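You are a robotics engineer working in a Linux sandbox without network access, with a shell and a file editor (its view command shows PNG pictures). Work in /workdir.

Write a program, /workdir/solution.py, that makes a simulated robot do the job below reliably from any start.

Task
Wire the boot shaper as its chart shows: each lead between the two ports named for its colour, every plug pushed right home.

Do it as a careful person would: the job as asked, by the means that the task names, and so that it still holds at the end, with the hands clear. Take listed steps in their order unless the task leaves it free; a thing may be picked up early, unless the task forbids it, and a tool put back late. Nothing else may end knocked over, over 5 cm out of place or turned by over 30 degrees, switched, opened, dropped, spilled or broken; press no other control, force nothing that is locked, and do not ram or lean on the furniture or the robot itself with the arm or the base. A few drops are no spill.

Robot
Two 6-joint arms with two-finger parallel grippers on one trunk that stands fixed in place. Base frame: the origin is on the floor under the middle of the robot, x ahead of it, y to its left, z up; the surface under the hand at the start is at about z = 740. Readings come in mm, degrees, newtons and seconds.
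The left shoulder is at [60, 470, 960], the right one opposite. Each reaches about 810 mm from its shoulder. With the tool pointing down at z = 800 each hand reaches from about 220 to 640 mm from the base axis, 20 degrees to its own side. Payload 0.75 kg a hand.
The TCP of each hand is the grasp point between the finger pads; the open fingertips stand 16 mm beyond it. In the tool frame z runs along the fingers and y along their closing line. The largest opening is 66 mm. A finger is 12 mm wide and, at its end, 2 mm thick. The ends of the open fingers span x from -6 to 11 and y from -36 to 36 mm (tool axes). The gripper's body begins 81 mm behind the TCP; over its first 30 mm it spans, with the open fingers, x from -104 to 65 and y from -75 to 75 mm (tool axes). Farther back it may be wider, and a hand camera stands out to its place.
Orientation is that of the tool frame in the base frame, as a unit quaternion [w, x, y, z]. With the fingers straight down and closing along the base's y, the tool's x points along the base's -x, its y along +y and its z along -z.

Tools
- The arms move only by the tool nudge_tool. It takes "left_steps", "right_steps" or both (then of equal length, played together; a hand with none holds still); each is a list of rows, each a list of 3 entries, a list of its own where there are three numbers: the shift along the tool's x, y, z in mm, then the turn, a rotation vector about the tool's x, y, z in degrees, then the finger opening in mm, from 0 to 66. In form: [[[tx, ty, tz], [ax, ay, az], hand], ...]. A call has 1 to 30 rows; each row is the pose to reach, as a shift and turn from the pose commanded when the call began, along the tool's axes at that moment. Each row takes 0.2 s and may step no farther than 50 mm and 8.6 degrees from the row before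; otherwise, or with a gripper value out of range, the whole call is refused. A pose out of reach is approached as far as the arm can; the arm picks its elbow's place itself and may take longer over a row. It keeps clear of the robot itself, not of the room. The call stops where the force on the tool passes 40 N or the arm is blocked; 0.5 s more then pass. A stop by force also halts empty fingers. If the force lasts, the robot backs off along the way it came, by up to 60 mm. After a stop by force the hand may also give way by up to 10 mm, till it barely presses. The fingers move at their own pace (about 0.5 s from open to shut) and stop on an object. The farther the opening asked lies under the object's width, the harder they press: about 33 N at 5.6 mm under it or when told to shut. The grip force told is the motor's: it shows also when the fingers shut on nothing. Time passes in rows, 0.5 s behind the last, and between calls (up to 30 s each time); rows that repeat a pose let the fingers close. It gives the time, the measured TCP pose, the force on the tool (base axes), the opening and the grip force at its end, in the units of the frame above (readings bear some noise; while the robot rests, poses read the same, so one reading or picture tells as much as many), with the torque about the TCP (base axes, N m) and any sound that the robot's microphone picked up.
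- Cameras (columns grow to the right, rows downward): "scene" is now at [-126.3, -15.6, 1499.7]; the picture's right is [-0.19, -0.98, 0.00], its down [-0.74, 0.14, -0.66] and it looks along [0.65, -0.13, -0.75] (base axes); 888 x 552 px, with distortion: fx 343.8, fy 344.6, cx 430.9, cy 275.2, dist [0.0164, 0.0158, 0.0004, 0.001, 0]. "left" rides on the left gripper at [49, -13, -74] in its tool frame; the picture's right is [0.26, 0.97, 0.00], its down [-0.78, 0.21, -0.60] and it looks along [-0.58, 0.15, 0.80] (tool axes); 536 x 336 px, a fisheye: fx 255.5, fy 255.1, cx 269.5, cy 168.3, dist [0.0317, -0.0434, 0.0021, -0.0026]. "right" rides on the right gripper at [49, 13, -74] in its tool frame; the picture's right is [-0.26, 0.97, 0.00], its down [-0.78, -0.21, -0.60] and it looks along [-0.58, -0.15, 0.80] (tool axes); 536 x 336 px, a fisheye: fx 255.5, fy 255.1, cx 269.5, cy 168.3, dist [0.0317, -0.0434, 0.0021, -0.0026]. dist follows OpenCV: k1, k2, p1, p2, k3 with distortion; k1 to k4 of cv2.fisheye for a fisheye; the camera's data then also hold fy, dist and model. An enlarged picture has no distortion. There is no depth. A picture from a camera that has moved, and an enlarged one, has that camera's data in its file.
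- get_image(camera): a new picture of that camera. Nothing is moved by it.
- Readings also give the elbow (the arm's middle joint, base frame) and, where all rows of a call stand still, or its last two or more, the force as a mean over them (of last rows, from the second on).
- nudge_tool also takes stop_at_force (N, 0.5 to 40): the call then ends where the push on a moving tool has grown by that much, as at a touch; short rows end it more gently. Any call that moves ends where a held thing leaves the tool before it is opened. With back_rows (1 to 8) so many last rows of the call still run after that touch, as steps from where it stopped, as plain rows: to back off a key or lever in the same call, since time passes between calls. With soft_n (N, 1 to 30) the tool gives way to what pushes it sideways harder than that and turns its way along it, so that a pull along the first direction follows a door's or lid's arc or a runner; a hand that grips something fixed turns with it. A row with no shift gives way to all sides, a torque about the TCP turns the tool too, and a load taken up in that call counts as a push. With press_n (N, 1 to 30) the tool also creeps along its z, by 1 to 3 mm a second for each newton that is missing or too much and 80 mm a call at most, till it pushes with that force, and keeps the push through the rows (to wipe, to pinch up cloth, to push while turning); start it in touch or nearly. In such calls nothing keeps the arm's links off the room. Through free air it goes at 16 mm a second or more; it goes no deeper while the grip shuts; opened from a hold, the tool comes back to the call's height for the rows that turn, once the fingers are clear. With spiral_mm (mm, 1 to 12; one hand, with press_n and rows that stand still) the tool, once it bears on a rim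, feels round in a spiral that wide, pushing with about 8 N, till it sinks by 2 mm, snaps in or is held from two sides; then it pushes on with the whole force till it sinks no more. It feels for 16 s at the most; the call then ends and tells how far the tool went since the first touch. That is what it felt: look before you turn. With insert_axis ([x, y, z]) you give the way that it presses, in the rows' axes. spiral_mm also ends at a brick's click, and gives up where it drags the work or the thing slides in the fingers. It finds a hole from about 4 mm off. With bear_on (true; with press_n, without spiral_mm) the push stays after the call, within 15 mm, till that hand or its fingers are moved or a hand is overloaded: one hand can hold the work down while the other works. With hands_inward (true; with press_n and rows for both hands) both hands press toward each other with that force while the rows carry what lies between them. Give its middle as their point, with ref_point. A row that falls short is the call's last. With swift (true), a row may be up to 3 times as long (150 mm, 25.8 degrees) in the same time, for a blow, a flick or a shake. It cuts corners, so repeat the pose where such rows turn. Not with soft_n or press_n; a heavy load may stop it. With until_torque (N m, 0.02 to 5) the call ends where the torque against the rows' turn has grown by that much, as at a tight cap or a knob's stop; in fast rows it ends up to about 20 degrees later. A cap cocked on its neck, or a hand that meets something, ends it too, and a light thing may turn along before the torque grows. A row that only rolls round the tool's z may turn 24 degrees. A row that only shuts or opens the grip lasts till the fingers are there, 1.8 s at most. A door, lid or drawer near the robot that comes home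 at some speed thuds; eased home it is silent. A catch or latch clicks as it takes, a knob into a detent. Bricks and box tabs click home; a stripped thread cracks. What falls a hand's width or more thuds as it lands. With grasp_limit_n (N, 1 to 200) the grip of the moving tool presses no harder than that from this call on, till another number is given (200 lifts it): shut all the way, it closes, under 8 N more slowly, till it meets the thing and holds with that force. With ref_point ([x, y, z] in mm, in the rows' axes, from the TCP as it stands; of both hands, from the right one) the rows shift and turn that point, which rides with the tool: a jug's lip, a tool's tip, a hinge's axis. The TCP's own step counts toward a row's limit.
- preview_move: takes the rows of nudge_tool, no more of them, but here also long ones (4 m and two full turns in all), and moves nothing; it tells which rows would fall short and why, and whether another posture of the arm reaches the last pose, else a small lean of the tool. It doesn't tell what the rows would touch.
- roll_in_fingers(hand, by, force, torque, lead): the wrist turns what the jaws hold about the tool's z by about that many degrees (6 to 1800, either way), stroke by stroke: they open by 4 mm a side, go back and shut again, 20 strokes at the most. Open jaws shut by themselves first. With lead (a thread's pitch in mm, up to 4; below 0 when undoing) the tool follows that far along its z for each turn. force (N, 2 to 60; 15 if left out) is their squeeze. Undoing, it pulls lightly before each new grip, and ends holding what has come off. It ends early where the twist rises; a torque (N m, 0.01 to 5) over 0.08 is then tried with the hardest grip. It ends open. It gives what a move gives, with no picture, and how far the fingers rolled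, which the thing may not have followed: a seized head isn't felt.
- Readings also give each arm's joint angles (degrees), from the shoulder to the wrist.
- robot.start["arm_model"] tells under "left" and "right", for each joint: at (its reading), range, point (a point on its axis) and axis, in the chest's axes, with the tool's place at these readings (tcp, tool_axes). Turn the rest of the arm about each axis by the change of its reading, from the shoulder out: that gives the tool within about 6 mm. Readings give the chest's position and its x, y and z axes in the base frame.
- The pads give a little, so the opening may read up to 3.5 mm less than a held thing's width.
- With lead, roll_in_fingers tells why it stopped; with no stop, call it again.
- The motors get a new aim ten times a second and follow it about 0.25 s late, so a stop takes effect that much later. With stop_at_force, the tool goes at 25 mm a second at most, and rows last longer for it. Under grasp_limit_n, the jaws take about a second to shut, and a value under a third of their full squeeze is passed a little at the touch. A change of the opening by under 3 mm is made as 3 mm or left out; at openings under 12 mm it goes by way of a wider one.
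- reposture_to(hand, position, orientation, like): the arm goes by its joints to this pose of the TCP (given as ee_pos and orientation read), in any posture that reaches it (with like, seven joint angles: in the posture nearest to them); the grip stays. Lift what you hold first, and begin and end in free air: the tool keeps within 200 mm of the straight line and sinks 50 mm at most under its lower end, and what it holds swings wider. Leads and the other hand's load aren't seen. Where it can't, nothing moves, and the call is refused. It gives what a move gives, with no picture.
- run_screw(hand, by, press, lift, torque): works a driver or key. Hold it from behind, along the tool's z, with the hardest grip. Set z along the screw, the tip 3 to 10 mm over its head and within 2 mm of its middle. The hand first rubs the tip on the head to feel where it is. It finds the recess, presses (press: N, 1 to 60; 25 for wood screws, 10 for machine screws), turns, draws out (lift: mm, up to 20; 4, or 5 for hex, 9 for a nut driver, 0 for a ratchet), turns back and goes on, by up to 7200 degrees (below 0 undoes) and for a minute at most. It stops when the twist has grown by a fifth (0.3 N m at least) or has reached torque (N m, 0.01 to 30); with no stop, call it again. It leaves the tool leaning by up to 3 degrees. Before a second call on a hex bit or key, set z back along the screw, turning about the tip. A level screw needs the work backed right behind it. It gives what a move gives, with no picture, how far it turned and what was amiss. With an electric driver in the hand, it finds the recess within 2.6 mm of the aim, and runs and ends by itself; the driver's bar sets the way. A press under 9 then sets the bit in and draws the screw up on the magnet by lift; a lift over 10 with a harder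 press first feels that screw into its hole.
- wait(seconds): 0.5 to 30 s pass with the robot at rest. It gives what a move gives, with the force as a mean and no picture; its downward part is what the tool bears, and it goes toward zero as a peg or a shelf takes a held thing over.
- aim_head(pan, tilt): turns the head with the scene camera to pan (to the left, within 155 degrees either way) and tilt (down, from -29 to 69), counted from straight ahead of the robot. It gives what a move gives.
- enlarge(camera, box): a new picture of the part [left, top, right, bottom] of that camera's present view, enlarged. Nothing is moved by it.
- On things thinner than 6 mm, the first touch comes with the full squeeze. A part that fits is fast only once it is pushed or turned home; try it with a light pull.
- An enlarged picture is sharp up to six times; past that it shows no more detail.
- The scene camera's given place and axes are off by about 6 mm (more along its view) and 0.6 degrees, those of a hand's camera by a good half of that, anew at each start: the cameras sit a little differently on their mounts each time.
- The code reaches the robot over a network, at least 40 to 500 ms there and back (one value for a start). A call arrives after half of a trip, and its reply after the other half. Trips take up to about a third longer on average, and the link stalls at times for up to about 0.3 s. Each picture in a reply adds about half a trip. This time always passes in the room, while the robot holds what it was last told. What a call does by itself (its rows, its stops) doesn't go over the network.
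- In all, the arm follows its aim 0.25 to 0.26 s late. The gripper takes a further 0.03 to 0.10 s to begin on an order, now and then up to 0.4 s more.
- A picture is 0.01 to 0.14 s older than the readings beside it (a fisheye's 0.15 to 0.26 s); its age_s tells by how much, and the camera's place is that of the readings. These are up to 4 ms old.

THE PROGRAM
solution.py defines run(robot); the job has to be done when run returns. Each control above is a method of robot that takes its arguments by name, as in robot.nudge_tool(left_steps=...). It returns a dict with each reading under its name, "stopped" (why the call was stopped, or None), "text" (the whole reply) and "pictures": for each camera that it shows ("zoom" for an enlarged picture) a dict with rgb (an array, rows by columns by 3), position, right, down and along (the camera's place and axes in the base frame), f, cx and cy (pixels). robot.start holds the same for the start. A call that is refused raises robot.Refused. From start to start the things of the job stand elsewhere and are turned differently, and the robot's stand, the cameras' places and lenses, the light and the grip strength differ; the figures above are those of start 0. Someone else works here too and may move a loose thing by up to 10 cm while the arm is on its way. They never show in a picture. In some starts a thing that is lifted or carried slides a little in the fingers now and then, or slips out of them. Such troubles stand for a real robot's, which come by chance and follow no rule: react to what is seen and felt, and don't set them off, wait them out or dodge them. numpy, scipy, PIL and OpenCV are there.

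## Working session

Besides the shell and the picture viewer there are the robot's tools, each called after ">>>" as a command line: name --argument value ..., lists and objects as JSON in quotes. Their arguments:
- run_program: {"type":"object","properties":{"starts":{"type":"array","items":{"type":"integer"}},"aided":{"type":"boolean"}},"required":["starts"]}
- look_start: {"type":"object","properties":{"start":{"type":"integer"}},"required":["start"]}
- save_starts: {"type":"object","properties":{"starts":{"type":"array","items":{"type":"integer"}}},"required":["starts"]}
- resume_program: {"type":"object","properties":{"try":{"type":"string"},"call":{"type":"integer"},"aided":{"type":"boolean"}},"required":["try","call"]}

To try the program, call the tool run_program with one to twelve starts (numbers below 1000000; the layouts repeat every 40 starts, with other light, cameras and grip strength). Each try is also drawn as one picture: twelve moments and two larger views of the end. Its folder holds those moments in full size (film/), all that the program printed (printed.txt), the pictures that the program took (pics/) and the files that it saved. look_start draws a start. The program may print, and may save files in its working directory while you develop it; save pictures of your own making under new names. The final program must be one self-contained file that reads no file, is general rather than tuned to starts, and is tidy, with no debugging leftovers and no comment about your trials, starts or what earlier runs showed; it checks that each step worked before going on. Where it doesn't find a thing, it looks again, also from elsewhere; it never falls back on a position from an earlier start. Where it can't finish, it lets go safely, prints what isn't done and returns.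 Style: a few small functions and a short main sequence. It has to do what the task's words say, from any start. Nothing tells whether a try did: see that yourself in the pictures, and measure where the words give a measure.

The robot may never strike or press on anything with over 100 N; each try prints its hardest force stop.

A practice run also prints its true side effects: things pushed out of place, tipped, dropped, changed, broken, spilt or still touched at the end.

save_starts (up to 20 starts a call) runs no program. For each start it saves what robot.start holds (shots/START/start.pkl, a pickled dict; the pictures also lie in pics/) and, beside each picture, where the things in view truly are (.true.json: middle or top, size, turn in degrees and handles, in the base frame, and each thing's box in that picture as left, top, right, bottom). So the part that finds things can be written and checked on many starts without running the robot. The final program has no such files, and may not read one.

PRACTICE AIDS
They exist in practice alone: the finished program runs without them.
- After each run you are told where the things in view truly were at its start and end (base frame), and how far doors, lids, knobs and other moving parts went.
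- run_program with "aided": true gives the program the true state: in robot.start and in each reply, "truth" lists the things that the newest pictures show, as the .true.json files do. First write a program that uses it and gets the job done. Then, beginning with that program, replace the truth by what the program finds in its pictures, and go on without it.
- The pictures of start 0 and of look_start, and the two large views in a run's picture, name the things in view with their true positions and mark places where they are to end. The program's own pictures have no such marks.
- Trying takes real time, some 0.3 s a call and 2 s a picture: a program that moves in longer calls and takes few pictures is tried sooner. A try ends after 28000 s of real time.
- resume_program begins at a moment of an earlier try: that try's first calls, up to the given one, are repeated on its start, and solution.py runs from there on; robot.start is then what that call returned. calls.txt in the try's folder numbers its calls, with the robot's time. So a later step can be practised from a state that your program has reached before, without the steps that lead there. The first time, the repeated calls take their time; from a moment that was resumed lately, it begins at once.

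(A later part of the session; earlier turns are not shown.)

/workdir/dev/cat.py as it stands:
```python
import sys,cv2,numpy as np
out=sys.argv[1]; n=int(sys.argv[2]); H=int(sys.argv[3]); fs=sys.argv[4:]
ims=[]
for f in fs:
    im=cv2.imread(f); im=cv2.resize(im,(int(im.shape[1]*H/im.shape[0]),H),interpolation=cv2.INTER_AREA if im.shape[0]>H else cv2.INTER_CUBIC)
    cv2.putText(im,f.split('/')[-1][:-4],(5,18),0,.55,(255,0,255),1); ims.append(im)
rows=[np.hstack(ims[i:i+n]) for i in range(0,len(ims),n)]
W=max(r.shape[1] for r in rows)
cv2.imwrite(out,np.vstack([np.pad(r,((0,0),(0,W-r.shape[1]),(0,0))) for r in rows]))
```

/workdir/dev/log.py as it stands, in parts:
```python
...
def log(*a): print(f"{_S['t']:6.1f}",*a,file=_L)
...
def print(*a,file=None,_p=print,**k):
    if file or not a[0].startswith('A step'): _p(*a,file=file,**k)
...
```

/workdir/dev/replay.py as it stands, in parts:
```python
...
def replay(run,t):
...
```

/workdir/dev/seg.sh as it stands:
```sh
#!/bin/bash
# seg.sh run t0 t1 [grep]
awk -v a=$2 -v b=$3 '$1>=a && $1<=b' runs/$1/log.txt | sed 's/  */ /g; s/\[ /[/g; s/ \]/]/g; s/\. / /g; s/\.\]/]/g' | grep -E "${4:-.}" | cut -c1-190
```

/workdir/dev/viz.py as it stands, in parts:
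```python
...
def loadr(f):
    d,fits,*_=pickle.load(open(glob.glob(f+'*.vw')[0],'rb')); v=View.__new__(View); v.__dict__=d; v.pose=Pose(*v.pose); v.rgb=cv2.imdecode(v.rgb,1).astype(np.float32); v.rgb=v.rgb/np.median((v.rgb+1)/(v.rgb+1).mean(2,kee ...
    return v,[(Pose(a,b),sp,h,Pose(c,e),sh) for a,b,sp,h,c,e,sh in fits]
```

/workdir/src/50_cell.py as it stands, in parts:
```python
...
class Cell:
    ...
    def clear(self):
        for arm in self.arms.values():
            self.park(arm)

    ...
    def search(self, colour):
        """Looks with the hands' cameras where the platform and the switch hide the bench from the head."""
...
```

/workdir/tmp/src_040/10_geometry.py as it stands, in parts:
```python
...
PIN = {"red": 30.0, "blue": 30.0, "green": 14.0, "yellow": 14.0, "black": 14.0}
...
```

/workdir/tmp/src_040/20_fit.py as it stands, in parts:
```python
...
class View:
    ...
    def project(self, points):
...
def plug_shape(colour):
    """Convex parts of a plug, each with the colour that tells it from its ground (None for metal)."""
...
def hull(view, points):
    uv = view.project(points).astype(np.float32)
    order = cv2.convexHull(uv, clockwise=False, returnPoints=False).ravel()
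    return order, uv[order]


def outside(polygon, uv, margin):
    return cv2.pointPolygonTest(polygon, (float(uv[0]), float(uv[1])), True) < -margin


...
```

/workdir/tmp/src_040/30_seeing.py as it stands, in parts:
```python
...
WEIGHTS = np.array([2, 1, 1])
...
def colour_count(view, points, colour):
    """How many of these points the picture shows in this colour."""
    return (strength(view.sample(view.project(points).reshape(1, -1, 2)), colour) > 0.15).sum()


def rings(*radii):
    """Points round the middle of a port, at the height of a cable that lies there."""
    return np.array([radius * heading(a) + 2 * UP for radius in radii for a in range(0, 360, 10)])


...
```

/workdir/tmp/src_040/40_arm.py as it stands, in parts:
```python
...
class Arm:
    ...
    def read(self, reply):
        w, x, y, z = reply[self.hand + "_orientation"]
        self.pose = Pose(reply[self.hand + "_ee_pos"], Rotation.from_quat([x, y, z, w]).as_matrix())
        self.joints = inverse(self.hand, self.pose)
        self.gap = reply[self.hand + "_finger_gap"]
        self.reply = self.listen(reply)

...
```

```bash
cd /workdir; python dev/sum.py runs/040_*; grep -HE "stopped|LOST|UNPLUG|DOUBT|WOUND" runs/040_*/log.txt | sed 's/runs.040_start//;s/.log.txt//' | cut -c1-150; grep -E "INSERTED|PLAN|heard" runs/040_start64/log.txt | cut -c1-150
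```

```text
== runs/040_start54 10/10 D12 R D21 P11 P12 D12 D11 R P11 P110 D11a D21! | 864.5 END real 1646
   786 v117 bla search L (429,230 y108) t55/0 c13 -> START SWITCH OUT OK e2 p1
== runs/040_start55 11/10 D12 D21 ?! ?! ?120d! P11 D16 P12 P12 R P11 D13n Paa! D11 D21 D13 | 1136.3 END real 2095
   145 v025 blu search search search search !! no way to take the blue lead
   185 v030 blu search search search search !! no way to take the blue lead
   226 v035 blu search search search search !! no way to take the blue lead DRAWN True
   861 v128 gre L (484,155 y-132) t90/0 c0 -> (386,190 y-123 p10) PROBE L askew askew !! the plug lies askew in the fingers
== runs/040_start56 10/10 P19 P! R P11 R P11 P13 P12 D21 R P11 P12 D11 D11 | 1220.7 END real 2055
   150 v022 gre R (282,-362 y-90) t72/0 c0 -> (414,-443 y-69 p10) PROBE L !! the hand cannot get at the port
== runs/040_start57 10/10 D11 R D22 P12 P16n D11 D11 P14 P21 D11 P11 | 897.8 END real 1644
== runs/040_start59 10/10 R* D13 D11 D19 P12 D12 T D21 R P11 Paa! Daa! D13 R R* D31 P13* | 1304.3 END real 2163
   776 v106 blu R (375,-102 y-180) t90/0 c13 -> (358,-232 y-82 p10) RIGHTF HEAT askew askew !! the plug lies askew in the fingers
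   864 v111 blu R (360,-227 y-114) t55/0 c26 -> RIGHTF HEAT askew askew !! the plug lies askew in the fingers
== runs/040_start60 10/10 P12 D11 R! R R P12 R P13 P12 R D22 P110* P11 D11 P11 | 1002.3 END real 1909
   152 v025 red L (494,114 y-96) t72/0 c0 -> (335,57 y-179) !! it is not where it was seen
== runs/040_start61 10/10 P!* P12 P11 D11 P18 P11 T D11 R P31 P12 D11 D11 | 945.9 END real 1678
   12 v003 red L (426,438 y60) t72/0 c0 -> (314,599 y93 p10) HEAT L [40N] [40N] !! the fingers closed to 0.0 mm
== runs/040_start63 10/10 R D12 P13 D! P11 D13 D12 D11 P18 P11 D11 D11 | 858.8 END real 1653
   232 v032 gre L (422,-1 y-138) t55/0 c64 -> LEFTF PROBE !! it is not where it was seen
== runs/040_start64 10/10 D12 P413ds!* R P! D11 P12 P12 R D21 R P11 P13 P11* P11 | 1225.1 END real 2151
   95 v015 gre R (391,-330 y-102) t72/0 c0 -> (362,-448 y-103 p10) PROBE L [40N] [40N] DRAWN True SWEEP [40N] [40N] OK e4 p13
   332 v056 gre L (465,-32 y-156) t90/0 c45 -> (426,153 y37 p10) LEFTF PROBE !! the plug or the port is not to be seen
== runs/040_start65 10/10 P11 P11 R D21 P14 P13 D11 P!* P13 Paa! D11 D11 P11 | 941.1 END real 1737
   525 v072 blu R (524,-26 y-72) t90/0 c45 -> (385,-80 y125 p10) RIGHTF HEAT [40N] [40N] !! the right arm was held up
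   655 v087 yel R (451,-94 y144) t90/0 c26 -> (385,-109 y129 p10) PROBE R askew askew !! the plug lies askew in the fingers
== runs/040_start67 10/10 D23 D11 P12 P21 D11 P22 R R D11 P12 P11* P! P21 | 994.0 END real 1812
   862 v117 bla L (362,99 y114) t90/0 c0 -> (388,111 y-111 p10) START SWITCH OUT !! the fingers closed to 0.0 mm
== runs/040_start68 10/10 D14 R P11 R P21 P12 D12 D11 R D11 P14 D11 P11 | 1044.7 END real 1823
55: 267.2 UNPLUG blue HEAT R right 10
55: 292.6      ! stopped in row 11 (right hand): the arm was blocked
55: 296.5      ! stopped in row 10 (right hand): the arm was blocked
55: 300.5      ! stopped in row 10 (right hand): the arm was blocked
55: 304.4      ! stopped in row 10 (right hand): the arm was blocked
55: 308.2      ! stopped in row 9 (right hand): the arm was blocked
55: 312.0      ! stopped in row 9 (right hand): the arm was blocked
55: 315.8      ! stopped in row 9 (right hand): the arm was blocked
55: 319.7      ! stopped in row 9 (right hand): the arm was blocked
55: 323.8      ! stopped in row 10 (right hand): the arm was blocked
55: 327.7      ! heard: pop | stopped in row 10 (right hand): the arm was blocked
55: 331.0   UNPLUGGED HEAT R
59:  54.3      ! stopped in row 1 (left hand): F passed its limit at 40 N 
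59:1091.5      ! stopped in row 3 (left hand): F passed its limit at 40 N 
59:1285.9      ! heard: snap | stopped in row 7 (left hand): F passed its limit at 40 N 
60: 762.5      ! heard: snap | stopped in row 8 (right hand): F passed its limit at 40 N 
61:  29.9      ! stopped in row 4 (left hand): F passed its limit at 50 N 
61:  31.2      ! stopped in row 4 (left hand): F passed its limit at 46 N 
64: 210.3      ! stopped in row 10 (right hand): F passed its limit at 40 N 
64: 213.3      ! stopped in row 9 (right hand): F passed its limit at 40 N 
64: 263.1      ! stopped in row 9 (right hand): F passed its limit at 40 N 
64: 266.1      ! heard: snap | stopped in row 9 (right hand): F passed its limit at 40 N 
64:1071.7      ! stopped in row 3 (left hand): F passed its limit at 47 N 
65: 555.1      ! stopped in row 6 (right hand): F passed its limit at 40 N 
65: 557.6      ! stopped in row 7 (right hand): F passed its limit at 42 N 
67: 801.0      ! stopped in row 1 (left hand): F passed its limit at 40 N 
67: 949.9    DOUBT
  14.1 PLAN left  (422,426,748 y78 p0) t55/0 c0 ->  HEAT L
  77.6      ! heard: snap
  85.6 INSERTED HEAT L True true [532, 62, 789]t1 [401, 109, 747]t90
  94.9 PLAN right  (391,-330,746 y-102 p0) t72/0 c0 -> (362,-448,747 y-103 p10) PROBE L
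 266.1      ! heard: snap | stopped in row 9 (right hand): F passed its limit at 40 N 
 273.2 INSERTED PROBE L True true [463, -35, 759]t46 [533, 6, 799]t2
 282.8 PLAN left  (411,105,748 y174 p0) t90/0 c13 -> (382,29,748 y-168 p0) 
 332.4 PLAN left  (465,-32,746 y-156 p-0) t90/0 c45 -> (426,153,747 y37 p10) LEFT FORM PROBE
 435.5 PLAN left  (421,158,746 y66 p0) t55/0 c13 ->  LEFT FORM PROBE
 490.2      ! heard: snap
 497.6 INSERTED LEFT FORM PROBE True true [529, 184, 797]t1 [532, 6, 801]t1
 505.0 PLAN left  (381,32,748 y174 p0) t90/0 c26 -> (358,91,748 y-114 p10) LEFT FORM HEAT
 579.5      ! heard: snap
 586.8 INSERTED LEFT FORM HEAT True true [532, 62, 789]t0 [529, 240, 789]t1
 596.6 PLAN right  (405,-498,748 y-96 p0) t72/0 c0 -> (271,-569,748 y-116 p10) HEAT R
 670.0      ! heard: snap
 677.4 INSERTED HEAT R True true [447, -188, 747]t90 [532, -162, 789]t1
 686.9 PLAN right  (237,-429,746 y-78 p0) t90/0 c45 -> (424,-509,746 y-61 p0) 
 740.5 PLAN right  (423,-512,746 y-60 p0) t55/0 c0 ->  PROBE R
 801.5      ! heard: snap
 813.2 INSERTED PROBE R True true [403, -125, 747]t86 [532, -106, 797]t0
 822.5 PLAN right  (454,-193,748 y144 p0) t90/0 c13 -> (336,-151,748 y176 p0) 
 869.7 PLAN right  (405,-127,746 y-168 p0) t90/0 c0 -> (380,-244,747 y-109 p10) RIGHT FORM PROBE
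 937.2      ! heard: snap
 944.5 INSERTED RIGHT FORM PROBE True true [528, -284, 797]t2 [532, -106, 797]t0
 954.2 PLAN right  (359,-161,748 y-174 p0) t90/0 c0 -> (381,-275,748 y-100 p10) RIGHT FORM HEAT
1030.4      ! heard: snap
1037.6 INSERTED RIGHT FORM HEAT True true [529, -340, 789]t1 [532, -162, 789]t1
1047.8 PLAN left  (294,374,746 y84 p0) t72/0 c0 -> (358,447,747 y74 p10) START
1119.2      ! heard: snap
1126.8 INSERTED START True true [531, -49, 797]t2 [392, 11, 746]t90
1135.1 PLAN right  (395,5,746 y156 p0) t90/0 c13 -> (403,57,747 y95 p10) START SWITCH OUT
1207.5      ! heard: snap
1214.7 INSERTED START SWITCH OUT True true [532, -50, 797]t0 [344, -50, 797]t1
```

```bash
cd /workdir && dev/seg.sh 040_start64 140 275 | grep -E "look|push|stopped|heard|NECK|ENTERED|held|INSERTED|DRAWN|SWEEP" | sed 's/rot \[[^]]*\]//; s/disc d \[[^]]*\]//' | cut -c1-170
```

```text
 142.0 look v020 pad [-1.6 0.3 2.2] tilt 55  [100 97 100]  100 tip [-111.1 3.7] gap 56.6 pr 56.6 lean [9 5] tz []
 148.3 look v021 pad [-1.6 -0.3 1.4] tilt 55  [89 97 100]  83 tip [-14.9 -10.5] gap 22.4 pr 22.4 lean [1 2] tz [(817, 2)]
 151.0 look v022 pad [-1.5 -0.5 1.3] tilt 54  [80 98 100]  83 tip [4.2 2.1] gap 15.4 pr 17.4 lean [-1 -1] tz [(812, 1)]
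 152.9 look v023 pad [-1.5 -0.6 1.2] tilt 53  [70 91 99]  84 tip [-0 2.2] gap 14.3 pr 14.5 lean [-1 -1] tz [(812, 1)]
 154.9 look v024 pad [-1.4 -0.6 1.3] tilt 54  [66 90 98]  82 tip [0.6 0.6] gap 14.9 pr 15.2 lean [1 0] tz [(813, 2)]
 160.7 push [0 0 -6] err [2.1 -0.4 6.2] F [1.0, -0.5, -1.7] g 11.3
 160.7 look v025 pad [-1.5 -0.3 1.2] tilt 53  [87 91 99]  83 tip [1.7 -0.3] gap 12.5 pr 13.1 lean [-1 0] tz [(810, 2)]
 162.8 look v026 pad [-1.2 -0.3 1.3] tilt 54  [92 94 99]  83 tip [-1.8 0.4] gap 16.9 pr 16.9 lean [1 0] tz [(814, 3)]
 164.8 look v027 pad [-1.8 -0.4 1.3] tilt 54  [89 97 100]  80 tip [1.2 -0.7] gap 20.6 pr 21.1 lean [0 0] tz [(818, 2)]
 166.8 look v028 pad [-1.8 -0.4 1.1] tilt 54  [95 89 96]  81 tip [3.4 0.3] gap 17.2 pr 18.7 lean [0 -1] tz [(816, 2)]
 168.8 look v029 pad [-1.9 -0.5 0.9] tilt 55  [93 89 99]  82 tip [0.3 -0.4] gap 16.0 pr 16.1 lean [1 0] tz [(814, 2)]
 174.8 push [0 0 -6] err [1.2 0 6.6] F [-1.1, -2.7, 0.5] g 11.3
 174.8 look v030 pad [-1.6 -0.4 1.1] tilt 53  [97 94 95]  83 tip [0.5 -0.1] gap 12.8 pr 13.0 lean [-2 0] tz [(810, 0)]
 176.8 look v031 pad [-1.5 -0.3 1.4] tilt 51  [97 89 99]  82 tip [1.3 0.2] gap 14.1 pr 14.7 lean [-3 0] tz [(812, 2)]
 182.6 push [0 0 -6] err [1.2 -0.1 3.5] F [-2.7, -3.4, 0.1] g 11.3
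 182.6 look v032 pad [-1.8 -0.4 1.4] tilt 50  [100 98 99]  85 tip [2.7 0.6] gap 10.4 pr 11.6 lean [0 0] tz [(808, 5)]
 186.8 push [0 0 -14] err [-0 -0.6 -2] F [9.1, 13.7, -5.0] g 11.3
 186.8 look v033 pad [-1.6 -0.3 0.8] tilt 48  [100 100 100]  87 tip [2.1 0.4] gap 5.0 pr 5.7 lean [-2 -1] tz [(802, 2)]
 186.8 ENTERED True az 20 q [51 52 68 -62 27 83]
 191.2 push [0 0 -15] err [-0.2 0.2 1.3] F [5.8, 9.6, -2.9] g 11.3
 191.2 look v034 pad [-1.3 -0.7 0.9] tilt 48  [93 100 100]  89 tip [2.1 0.5] gap 3.8 pr 4.5 lean [-3 -1] tz [(801, 2)]
 196.4 push [0 0 -21] err [-0.4 0.6 2.9] F [-5.7, -7.6, -0.2] g 11.3
 196.4 look v035 pad [-1.3 -0.7 0.7] tilt 48  [77 100 99]  88 tip [1.9 0.4] gap 3.7 pr 4.3 lean [-3 -1] tz [(801, 1)]
 201.4 push [0 0 -25] err [-0.1 0.8 3.4] F [-3.4, 0.5, 1.0] g 11.3
 201.4 look v036 pad [-1 -0.4 0.8] tilt 48  [100 100 100]  88 tip [2.4 0.5] gap 3.5 pr 4.2 lean [-3 0] tz [(801, 2)]
 206.8 push [0 0 -29] err [-1.8 0.1 0.3] F [-3.8, -2.5, -0.1] g 11.3
 206.8 look v037 pad [2 -0.7 2] tilt 45  [100 100 100]  87 tip [2.5 0.6] gap 2.5 pr 3.0 lean [-5 -1] tz [(800, 1)]
 210.3 ! stopped in row 10 (right hand): F passed its limit at 40 N 
 210.3 push [0 0 -32] err [-1.9 -0 3] F [-3.9, -2.2, 1.9] g 11.3
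 210.3 look v038 pad [3.4 -0.4 1.8] tilt 45  [100 0 99]  88 tip [2.6 0.6] gap 2.2 pr 2.7 lean [-6 -1] tz [(799, 2)]
 213.3 ! stopped in row 9 (right hand): F passed its limit at 40 N 
 213.3 push [0 0 -32] err [-1.8 0.1 4.8] F [-3.1, -3.9, 3.5] g 11.3
 213.3 look v039 pad [3.8 -0.3 1.8] tilt 45  [100 0 100]  86 tip [2.8 0.7] gap 2.2 pr 2.7 lean [-6 -1] tz [(799, 1)]
 218.1 push [0 0 12] err [1 0.5 3.1] F [-0.1, 2.0, -13.4] g 11.3
 219.7 look v040 pad [3.6 -0.5 2.4] tilt 47  [100 86 100]  80 tip [3.2 0.7] gap 5.9 pr 6.8 lean [-5 -1] tz [(803, 2)]
 223.6 push [0 0 21] err [0.9 0.6 2.8] F [-3.9, -2.8, -21.5] g 11.3
 225.2 look v041 pad [3.3 -0.8 2.4] tilt 50  [71 93 100]  82 tip [4.2 0.9] gap 9.3 pr 10.8 lean [-2 0] tz [(807, 5)]
 227.6 look v042 pad [3.7 -0.9 2] tilt 52  [72 90 100]  86 tip [-1.8 -2.6] gap 16.0 pr 16.0 lean [3 0] tz [(813, 7)]
 227.6 DRAWN True
 227.6 SWEEP
 229.5 look v043 pad [3.5 -0.7 2.1] tilt 53  [93 94 100]  83 tip [-1.3 -0.7] gap 13.7 pr 13.7 lean [2 0] tz [(811, 5)]
 231.5 look v044 pad [3.6 -0.4 2] tilt 55  [96 96 99]  86 tip [-2.4 -1] gap 13.8 pr 13.8 lean [2 1] tz [(811, 4)]
 233.6 look v045 pad [3.8 -0.3 1.6] tilt 55  [90 96 100]  100 tip [-0.3 0.1] gap 17.6 pr 17.6 lean [0 0] tz [(815, 2)]
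 242.3 look v046 pad [3.6 -0.5 1.8] tilt 56  [94 91 96]  80 tip [-0.1 -0.3] gap 24.6 pr 24.6 lean [0 0] tz [(822, 2)]
 244.4 look v047 pad [3.6 -0.4 1.8] tilt 56  [100 86 99]  83 tip [0 -1.1] gap 16.1 pr 16.1 lean [1 0] tz [(813, 2)]
 250.5 push [0 0 -6] err [1.2 0.3 0.6] F [2.3, 2.5, -3.2] g 11.3
 250.5 look v048 pad [4 -0.7 2] tilt 56  [88 82 100]  73 tip [4.3 1.5] gap 5.9 pr 7.0 lean [0 0] tz [(804, 2)]
 250.5 ENTERED True az 20 q [52 52 72 -82 27 103]
 254.9 push [0 0 -15] err [0 0.1 -0.3] F [-1.3, -1.5, -2.6] g 11.3
 254.9 look v049 pad [3.9 -0.8 2] tilt 56  [69 100 100]  76 tip [1.9 0.5] gap 2.8 pr 3.2 lean [0 0] tz [(800, 2)]
 259.9 push [0 0 -21] err [-0.1 0.1 2.2] F [-4.5, -4.3, 1.4] g 11.3
 259.9 look v050 pad [3.9 -0.4 2.7] tilt 56  [93 100 99]  78 tip [2.4 0.7] gap 2.0 pr 2.5 lean [-1 0] tz [(799, 2)]
 263.1 ! stopped in row 9 (right hand): F passed its limit at 40 N 
 263.1 push [0 0 -25] err [-0.1 0.2 3.5] F [-2.4, -2.8, 2.1] g 11.3
 263.1 look v051 pad [4.2 -0.5 3.1] tilt 55  [93 0 100]  79 tip [3.1 1.1] gap 1.6 pr 2.2 lean [-1 0] tz [(799, 2)]
 266.1 ! heard: snap | stopped in row 9 (right hand): F passed its limit at 40 N 
 266.1 push [0 0 -29] err [-0.2 0.2 3.5] F [-3.2, -5.0, 4.0] g 11.3
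 267.5 look v052 pad [3.8 -0.2 0.7] tilt 55  [94 0 100]  79 tip [1.4 0.5] gap 1.0 pr 1.2 lean [-1 0] tz [(799, 2)]
 273.2 INSERTED PROBE L True true [463, -35, 759]t46 [533, 6, 799]t2
```

```bash
cd /workdir && ls runs/040_start64/*.jpg | sed -n '15,58p' | xargs -n1 basename | tr '\n' ' '; ls runs/040_start64/*final.jpg
```

```text
v015_green_scene.jpg v016_green_sight.jpg v017_green_sight.jpg v018_green_held.jpg v019_green_port.jpg v020_green_disc.jpg v021_green_disc.jpg v022_green_disc.jpg v023_green_disc.jpg v024_green_disc.jpg v025_green_disc.jpg v026_green_disc.jpg v027_green_disc.jpg v028_green_disc.jpg v029_green_disc.jpg v030_green_disc.jpg v031_green_disc.jpg v032_green_disc.jpg v033_green_disc.jpg v034_green_disc.jpg v035_green_disc.jpg v036_green_disc.jpg v037_green_disc.jpg v038_green_disc.jpg v039_green_disc.jpg v040_green_disc.jpg v041_green_disc.jpg v042_green_disc.jpg v043_green_disc.jpg v044_green_disc.jpg v045_green_disc.jpg v046_green_disc.jpg v047_green_disc.jpg v048_green_disc.jpg v049_green_disc.jpg v050_green_disc.jpg v051_green_disc.jpg v052_green_disc.jpg v053_red_scene.jpg v054_red_sight.jpg v055_red_sight.jpg v056_green_scene.jpg v057_green_sight.jpg v058_green_sight.jpg runs/040_start64/v155_red_final.jpg
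runs/040_start64/v156_green_final.jpg
runs/040_start64/v157_green_final.jpg
runs/040_start64/v158_red_final.jpg
runs/040_start64/v159_blue_final.jpg
runs/040_start64/v160_yellow_final.jpg
runs/040_start64/v161_yellow_final.jpg
runs/040_start64/v162_blue_final.jpg
runs/040_start64/v163_black_final.jpg
runs/040_start64/v164_black_final.jpg
```

```bash
cd /workdir && python dev/cat.py tmp/o.png 5 350 $(for n in 015 019 020 021 029 039 042 045 046 047 048 052 156; do ls runs/040_start64/v$n*.jpg; done)
```

```text
(no output)
```

View /workdir/tmp/o.png

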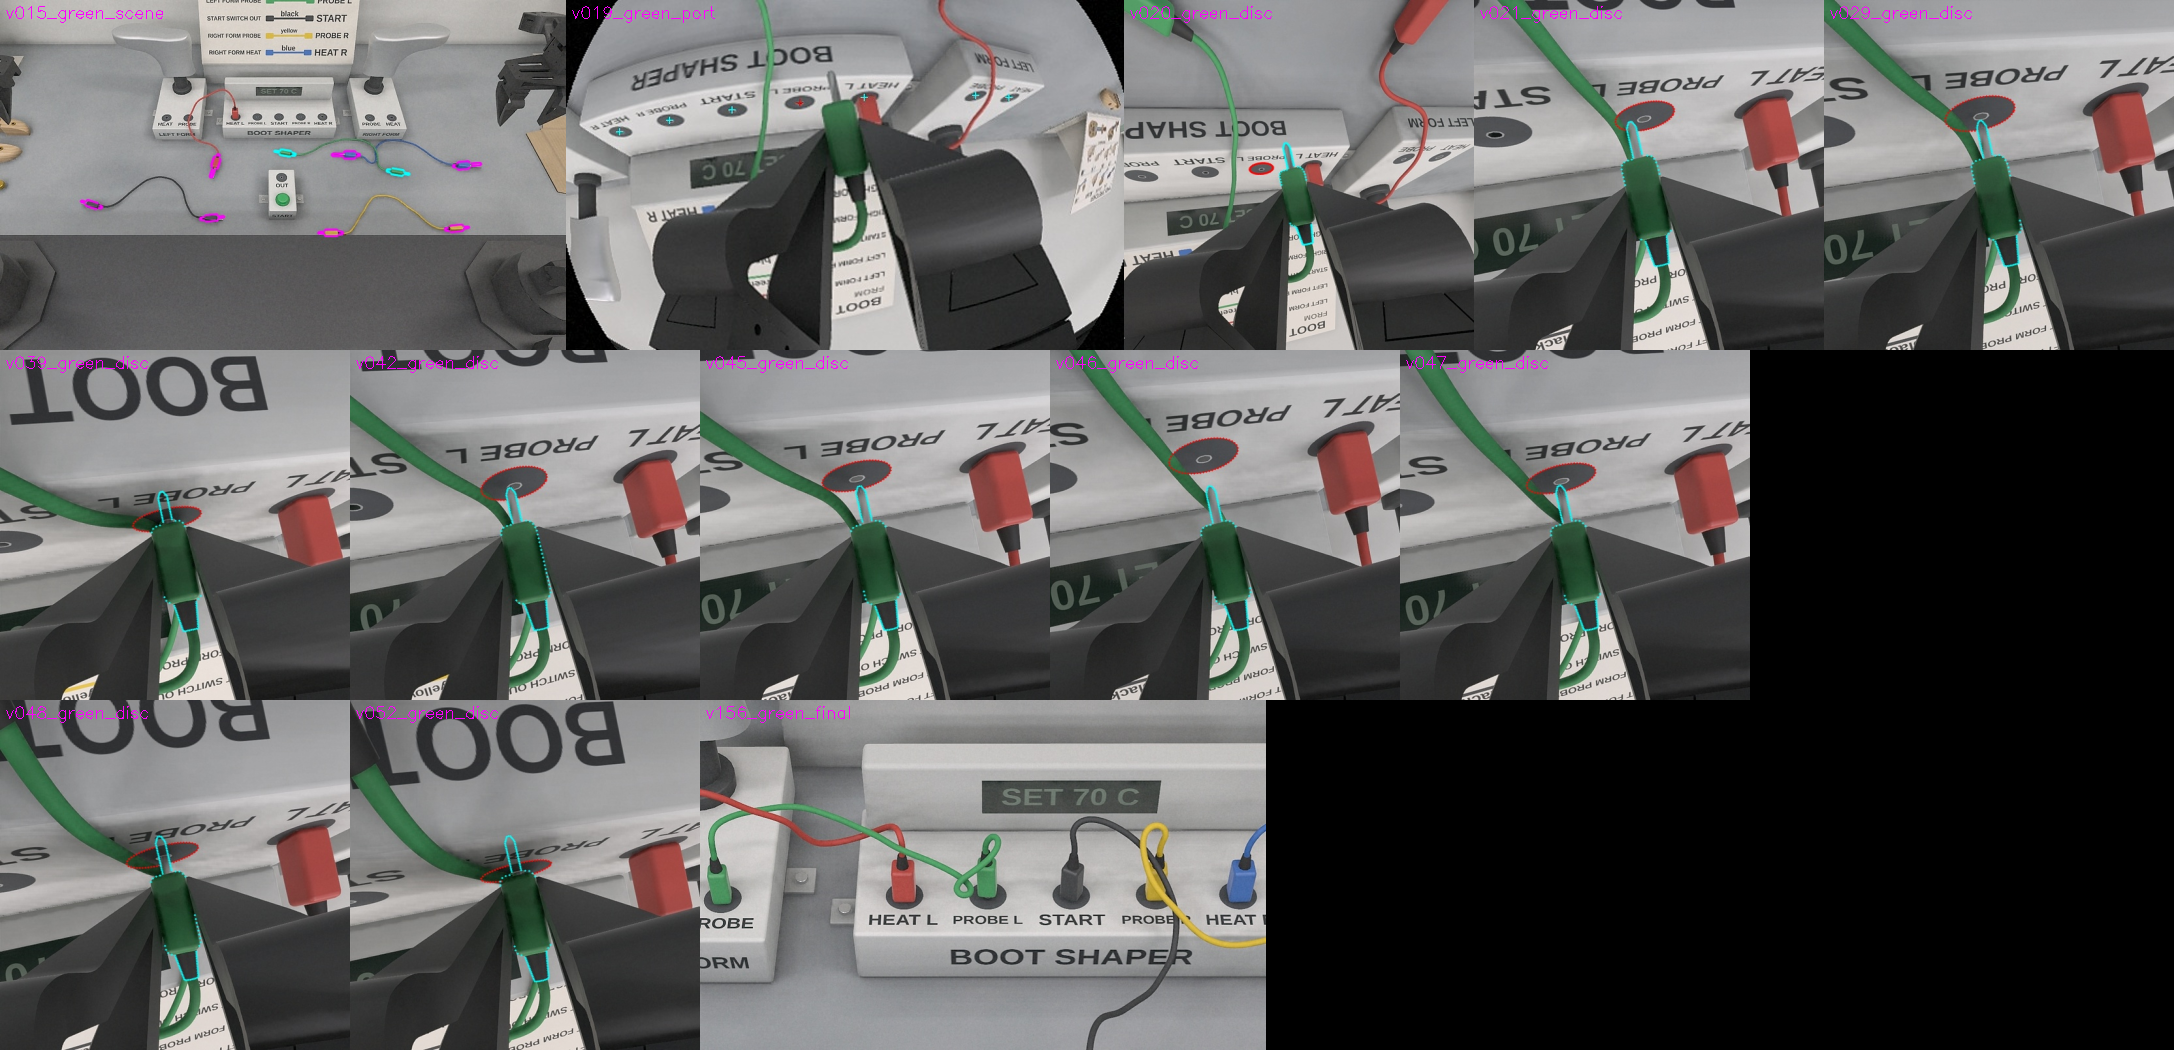

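```bash
cd /workdir && cat > dev/t75.py <<'EOF'
# own cable near the port, before entering and after seating
exec(open('/workdir/dev/replay.py').read())
from multiprocessing import Pool
def feats(d,n):
    v,fits=loadr(f'{d}/{n}'); col=glob.glob(f'{d}/{n}_*.vw')[0].split('_')[-2]
    D=[f for f in fits if len(f[4])==1]; H=[f for f in fits if len(f[4])==3]
    disc=max(D,key=lambda f:f[4][0]); plug=max(H,key=lambda f:f[4]@WEIGHTS)[3]
    body=hull(v,plug(plug_shape(col)[0][0]))[1]; out=[]
    for radii in ((4,7),(10,13),(16,19)):
        pr=disc[3](rings(*radii)); clear=np.array([outside(body,uv,4) for uv in v.project(pr)])
        out.append(int(colour_count(v,pr[clear],col)) if clear.sum()>1 else 0)
    pr=plug([(x,y,0) for x in range(16,27) for y in range(-4,5,2)]); clear=np.array([outside(body,uv,3) for uv in v.project(pr)])
    out.append(int(colour_count(v,pr[clear],col)) if clear.sum()>1 else 0)
    return out,int(disc[4][0]*100)
def job(d):
    rows=[]; looks=[]; cur=None
    for l in open(d+'/log.txt'):
        if ' SURVEY ' in l: col=l.split()[3]
        if ' port v' in l: looks=[]; cur=dict(run=d[5:8]+'/'+d.split('start')[1],col=col,port=re.search(r'port v\d+ ([A-Z ]+) off',l).group(1),pre=None,ev='')
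        m=re.search(r'look (v\d+).* gap (-?[\d.]+)(?: pr (-?[\d.]+))?',l)
        if m: looks.append((m.group(1),float(m.group(2)),float(m.group(3) or m.group(2))))
        if cur is None or col=='black': continue
        if ' push ' in l and cur['pre'] is None and looks: cur['v']=looks[-1][0]; cur['pre']=feats(d,looks[-1][0]); cur['first']=feats(d,looks[1][0])
        for k in ('DRAWN','SWEEP','NECK','WOUND'):
            if k in l: cur['ev']+=k[0]
        if ('INSERTED' in l or 'RECOVER' in l) and cur['pre']:
            cur['end']='INSERTED' in l; cur['pr']=looks[-1][2]; cur['post']=feats(d,looks[-1][0]); cur['vl']=looks[-1][0]
            zs=[int(z) for z in re.findall(r', (\d+)\]t',l) if int(z)>780]; cur['z']=max(zs)-(789 if PIN[col]>20 else 797) if zs else None
            rows.append(cur); cur=None
    return rows
if __name__=='__main__':
    ds=[d for d in sorted(glob.glob('runs/029_*')+glob.glob('runs/03[02369]_*')+glob.glob('runs/04*')) if glob.glob(d+'/log.txt')]
    rows=sum(Pool(2).map(job,ds,1),[]); pickle.dump(rows,open('tmp/own.pkl','wb')); print(len(rows))
    for r in rows:
        if sum(r['pre'][0][:2])+r['pre'][0][3]>3 or 'D' in r['ev'] or (r['z'] or 0)>1 or r['pr']>1.1:
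            print(r['run'],r['v'],r['col'][:3],r['port'][-9:],'first',r['first'],'pre',r['pre'],'post',r['post'],r['ev'],r['end'],'pr',r['pr'],'z',r['z'])
EOF
time python dev/t75.py
```

```text
534
029/3 v113 gre ORM PROBE first ([0, 0, 0, 0], 100) pre ([0, 0, 0, 0], 100) post ([0, 0, 0, 0], 100)  True pr 2.4 z 2
030/11 v099 red FORM HEAT first ([0, 0, 0, 26], 100) pre ([0, 0, 0, 26], 100) post ([5, 6, 3, 17], 98) NNN False pr 2.0 z None
030/13 v024 yel ORM PROBE first ([0, 0, 0, 0], 99) pre ([0, 0, 0, 0], 100) post ([0, 0, 0, 0], 100)  True pr 2.9 z 3
030/13 v035 yel PROBE R first ([0, 0, 0, 0], 100) pre ([0, 0, 0, 0], 100) post ([0, 0, 0, 0], 100)  True pr 0.2 z 4
030/13 v057 red HEAT L first ([0, 6, 14, 0], 86) pre ([0, 6, 14, 0], 86) post ([0, 0, 15, 0], 98)  True pr 1.4 z 1
030/13 v078 gre PROBE L first ([0, 0, 0, 0], 85) pre ([0, 0, 0, 0], 100) post ([0, 0, 0, 0], 100)  True pr 4.0 z 4
030/13 v088 gre ORM PROBE first ([0, 0, 0, 0], 100) pre ([0, 0, 0, 0], 100) post ([0, 0, 0, 0], 100) SSSS False pr 27.4 z None
030/13 v129 gre ORM PROBE first ([0, 0, 0, 0], 100) pre ([0, 0, 0, 0], 100) post ([0, 0, 0, 0], 100) SSSS False pr 27.3 z None
030/13 v162 gre ORM PROBE first ([0, 0, 0, 0], 100) pre ([0, 0, 0, 0], 100) post ([0, 0, 0, 0], 100) SSSS False pr 28.1 z None
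030/13 v203 gre ORM PROBE first ([0, 0, 0, 0], 100) pre ([0, 0, 0, 0], 100) post ([0, 0, 0, 0], 100) SSSS False pr 27.6 z None
030/13 v239 gre ORM PROBE first ([0, 0, 0, 0], 100) pre ([0, 0, 0, 0], 100) post ([0, 0, 0, 0], 100) SSSS False pr 26.3 z None
030/13 v274 gre ORM PROBE first ([0, 0, 0, 0], 100) pre ([0, 0, 0, 0], 100) post ([0, 0, 0, 0], 100) SSSS False pr 25.4 z None
030/13 v316 gre ORM PROBE first ([0, 0, 0, 0], 100) pre ([0, 0, 0, 0], 100) post ([0, 0, 0, 0], 100) SSSS False pr 26.3 z None
030/14 v010 red HEAT L first ([0, 6, 14, 0], 83) pre ([0, 4, 14, 0], 84) post ([0, 9, 18, 34], 56)  True pr -0.3 z 0
030/14 v037 gre ORM PROBE first ([0, 0, 0, 0], 100) pre ([0, 0, 0, 0], 100) post ([0, 0, 0, 0], 100)  True pr 3.2 z 3
030/17 v034 gre ORM PROBE first ([0, 0, 0, 0], 100) pre ([0, 0, 0, 0], 100) post ([0, 0, 0, 0], 100)  True pr 4.0 z 4
030/19 v014 red HEAT L first ([0, 0, 0, 0], 98) pre ([0, 0, 0, 0], 100) post ([0, 0, 0, 0], 100)  True pr 3.6 z 4
030/19 v042 gre ORM PROBE first ([0, 0, 0, 0], 86) pre ([0, 0, 0, 0], 86) post ([0, 0, 0, 0], 100) SSSSS False pr 26.6 z None
030/19 v099 red FORM HEAT first ([0, 0, 0, 0], 100) pre ([0, 0, 0, 0], 100) post ([0, 0, 0, 0], 100)  True pr 5.1 z 6
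030/19 v125 yel ORM PROBE first ([0, 0, 0, 0], 100) pre ([0, 0, 0, 0], 100) post ([0, 0, 0, 0], 100) S True pr 2.3 z 3
030/19 v151 blu FORM HEAT first ([0, 0, 0, 0], 100) pre ([0, 0, 0, 0], 100) post ([0, 0, 0, 0], 100)  True pr 3.7 z 4
030/19 v161 yel PROBE R first ([0, 0, 0, 0], 100) pre ([0, 0, 0, 0], 100) post ([0, 0, 0, 0], 100)  True pr 0.4 z 3
030/20 v038 gre ORM PROBE first ([28, 30, 12, 0], 82) pre ([32, 32, 14, 0], 83) post ([17, 26, 18, 14], 74)  True pr 2.0 z 3
030/20 v061 blu HEAT R first ([30, 13, 3, 0], 85) pre ([22, 13, 4, 0], 84) post ([16, 9, 5, 5], 81)  True pr 3.8 z 4
030/20 v099 blu FORM HEAT first ([0, 0, 0, 0], 100) pre ([0, 0, 0, 0], 100) post ([0, 0, 0, 0], 100)  True pr 0.2 z 3
030/21 v035 gre ORM PROBE first ([0, 0, 0, 0], 100) pre ([0, 0, 0, 0], 100) post ([0, 0, 0, 0], 100) S True pr 1.9 z 2
030/21 v051 red FORM HEAT first ([0, 0, 0, 0], 100) pre ([0, 0, 0, 0], 99) post ([0, 0, 0, 0], 100) SSSS False pr 42.0 z None
030/21 v093 red FORM HEAT first ([0, 0, 0, 0], 100) pre ([0, 0, 0, 0], 100) post ([0, 0, 0, 0], 100) S True pr 5.8 z 6
030/21 v150 blu FORM HEAT first ([0, 0, 0, 0], 99) pre ([0, 0, 0, 0], 100) post ([0, 0, 0, 0], 100)  True pr 1.9 z 2
030/23 v037 gre ORM PROBE first ([0, 0, 0, 0], 83) pre ([0, 0, 0, 0], 80) post ([0, 0, 0, 0], 97) SN True pr 1.3 z 1
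030/23 v100 yel ORM PROBE first ([0, 0, 0, 0], 99) pre ([0, 0, 0, 0], 100) post ([0, 0, 0, 0], 100)  True pr 1.3 z 2
030/23 v122 yel PROBE R first ([0, 0, 0, 0], 100) pre ([0, 0, 0, 0], 100) post ([0, 0, 0, 0], 100)  True pr 0.2 z 2
030/24 v022 gre PROBE L first ([0, 17, 7, 22], 81) pre ([7, 17, 7, 14], 77) post ([0, 0, 5, 0], 100) S True pr 0.2 z 0
032/26 v038 gre ORM PROBE first ([0, 0, 0, 0], 100) pre ([0, 0, 0, 0], 100) post ([0, 0, 0, 0], 78)  True pr -0.8 z 3
032/26 v051 red FORM HEAT first ([0, 0, 0, 7], 100) pre ([0, 0, 0, 5], 100) post ([0, 0, 5, 0], 100)  True pr -0.3 z 0
032/26 v064 blu HEAT R first ([0, 0, 0, 0], 100) pre ([0, 0, 0, 0], 100) post ([0, 0, 0, 0], 100) DSN True pr 0.1 z 0
032/33 v044 gre ORM PROBE first ([0, 0, 0, 0], 75) pre ([0, 0, 0, 0], 80) post ([0, 0, 0, 0], 76) SN False pr 11.7 z None
032/33 v115 blu HEAT R first ([0, 0, 0, 0], 98) pre ([0, 0, 0, 0], 100) post ([0, 0, 0, 0], 100) DS True pr 0.0 z 0
032/38 v055 blu FORM HEAT first ([0, 0, 0, 0], 100) pre ([0, 0, 0, 0], 100) post ([0, 0, 0, 0], 100)  True pr 1.4 z 1
033/33 v029 gre PROBE L first ([0, 6, 11, 11], 90) pre ([5, 14, 6, 4], 82) post ([1, 14, 6, 0], 76)  True pr -0.4 z 0
036/46 v081 blu HEAT R first ([0, 0, 0, 0], 96) pre ([0, 0, 0, 0], 100) post ([0, 0, 0, 0], 87) DNDN True pr -0.3 z 0
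036/46 v127 yel ORM PROBE first ([31, 12, 8, 8], 81) pre ([13, 15, 8, 19], 83) post ([0, 0, 0, 0], 98) DS True pr 0.4 z 1
036/52 v010 red HEAT L first ([0, 0, 0, 9], 98) pre ([0, 0, 0, 7], 100) post ([0, 0, 1, 0], 100)  True pr 0.1 z 0
036/52 v021 gre PROBE L first ([0, 6, 14, 0], 86) pre ([0, 6, 14, 0], 83) post ([0, 6, 14, 8], 76)  True pr 0.2 z 0
036/52 v046 red FORM HEAT first ([0, 0, 0, 0], 92) pre ([0, 0, 0, 0], 100) post ([0, 2, 1, 0], 92)  True pr 1.2 z 0
036/58 v044 yel PROBE R first ([0, 0, 0, 0], 100) pre ([0, 0, 0, 0], 100) post ([0, 0, 0, 0], 86) DSDSDS True pr 1.2 z 1
036/62 v010 blu HEAT R first ([11, 22, 10, 0], 73) pre ([20, 22, 9, 0], 74) post ([0, 0, 0, 0], 100)  True pr 0.7 z 0
036/71 v086 blu FORM HEAT first ([0, 0, 0, 0], 100) pre ([0, 0, 0, 0], 100) post ([0, 0, 0, 0], 100)  True pr 1.5 z 1
039/40 v021 gre PROBE L first ([15, 11, 7, 0], 86) pre ([11, 14, 7, 0], 84) post ([0, 15, 6, 17], 77)  True pr -0.1 z 0
039/50 v010 red HEAT L first ([0, 0, 5, 0], 98) pre ([0, 0, 4, 9], 100) post ([0, 0, 6, 0], 100)  True pr 0.2 z 0
039/51 v120 red FORM HEAT first ([0, 0, 0, 0], 100) pre ([0, 0, 0, 0], 100) post ([0, 0, 0, 0], 0)  False pr 33.3 z None
039/53 v059 red HEAT L first ([0, 3, 15, 0], 98) pre ([0, 2, 15, 0], 100) post ([0, 0, 12, 1], 100)  True pr 1.2 z 0
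039/74 v066 red HEAT L first ([0, 0, 0, 12], 92) pre ([0, 0, 0, 14], 100) post ([0, 2, 5, 3], 66)  True pr 0.3 z 0
039/74 v106 red FORM HEAT first ([0, 0, 0, 31], 95) pre ([0, 0, 0, 37], 100) post ([0, 3, 4, 19], 89) N True pr -0.4 z 0
039/88 v045 red FORM HEAT first ([0, 0, 0, 0], 96) pre ([0, 0, 0, 0], 100) post ([0, 0, 0, 0], 29)  False pr 33.5 z None
039/88 v087 blu HEAT R first ([25, 22, 11, 0], 80) pre ([26, 22, 10, 0], 81) post ([0, 16, 13, 21], 58)  True pr 0.1 z 0
040/64 v024 gre PROBE L first ([0, 15, 9, 20], 83) pre ([5, 14, 7, 1], 82) post ([0, 8, 7, 1], 79) DS True pr 1.2 z 2
040/64 v070 gre ORM PROBE first ([0, 0, 0, 0], 100) pre ([0, 0, 0, 0], 100) post ([0, 0, 0, 0], 100)  True pr -0.0 z 4
real	0m31.000s
user	0m42.595s
sys	0m10.153s
```

```bash
cd /workdir; ls src; wc -l src/*
```

```text
10_geometry.py
20_fit.py
30_seeing.py
40_arm.py
50_cell.py
60_plan.py
70_act.py
90_main.py
  114 src/10_geometry.py
  169 src/20_fit.py
  178 src/30_seeing.py
  188 src/40_arm.py
  238 src/50_cell.py
  319 src/60_plan.py
  330 src/70_act.py
  137 src/90_main.py
 1673 total
```

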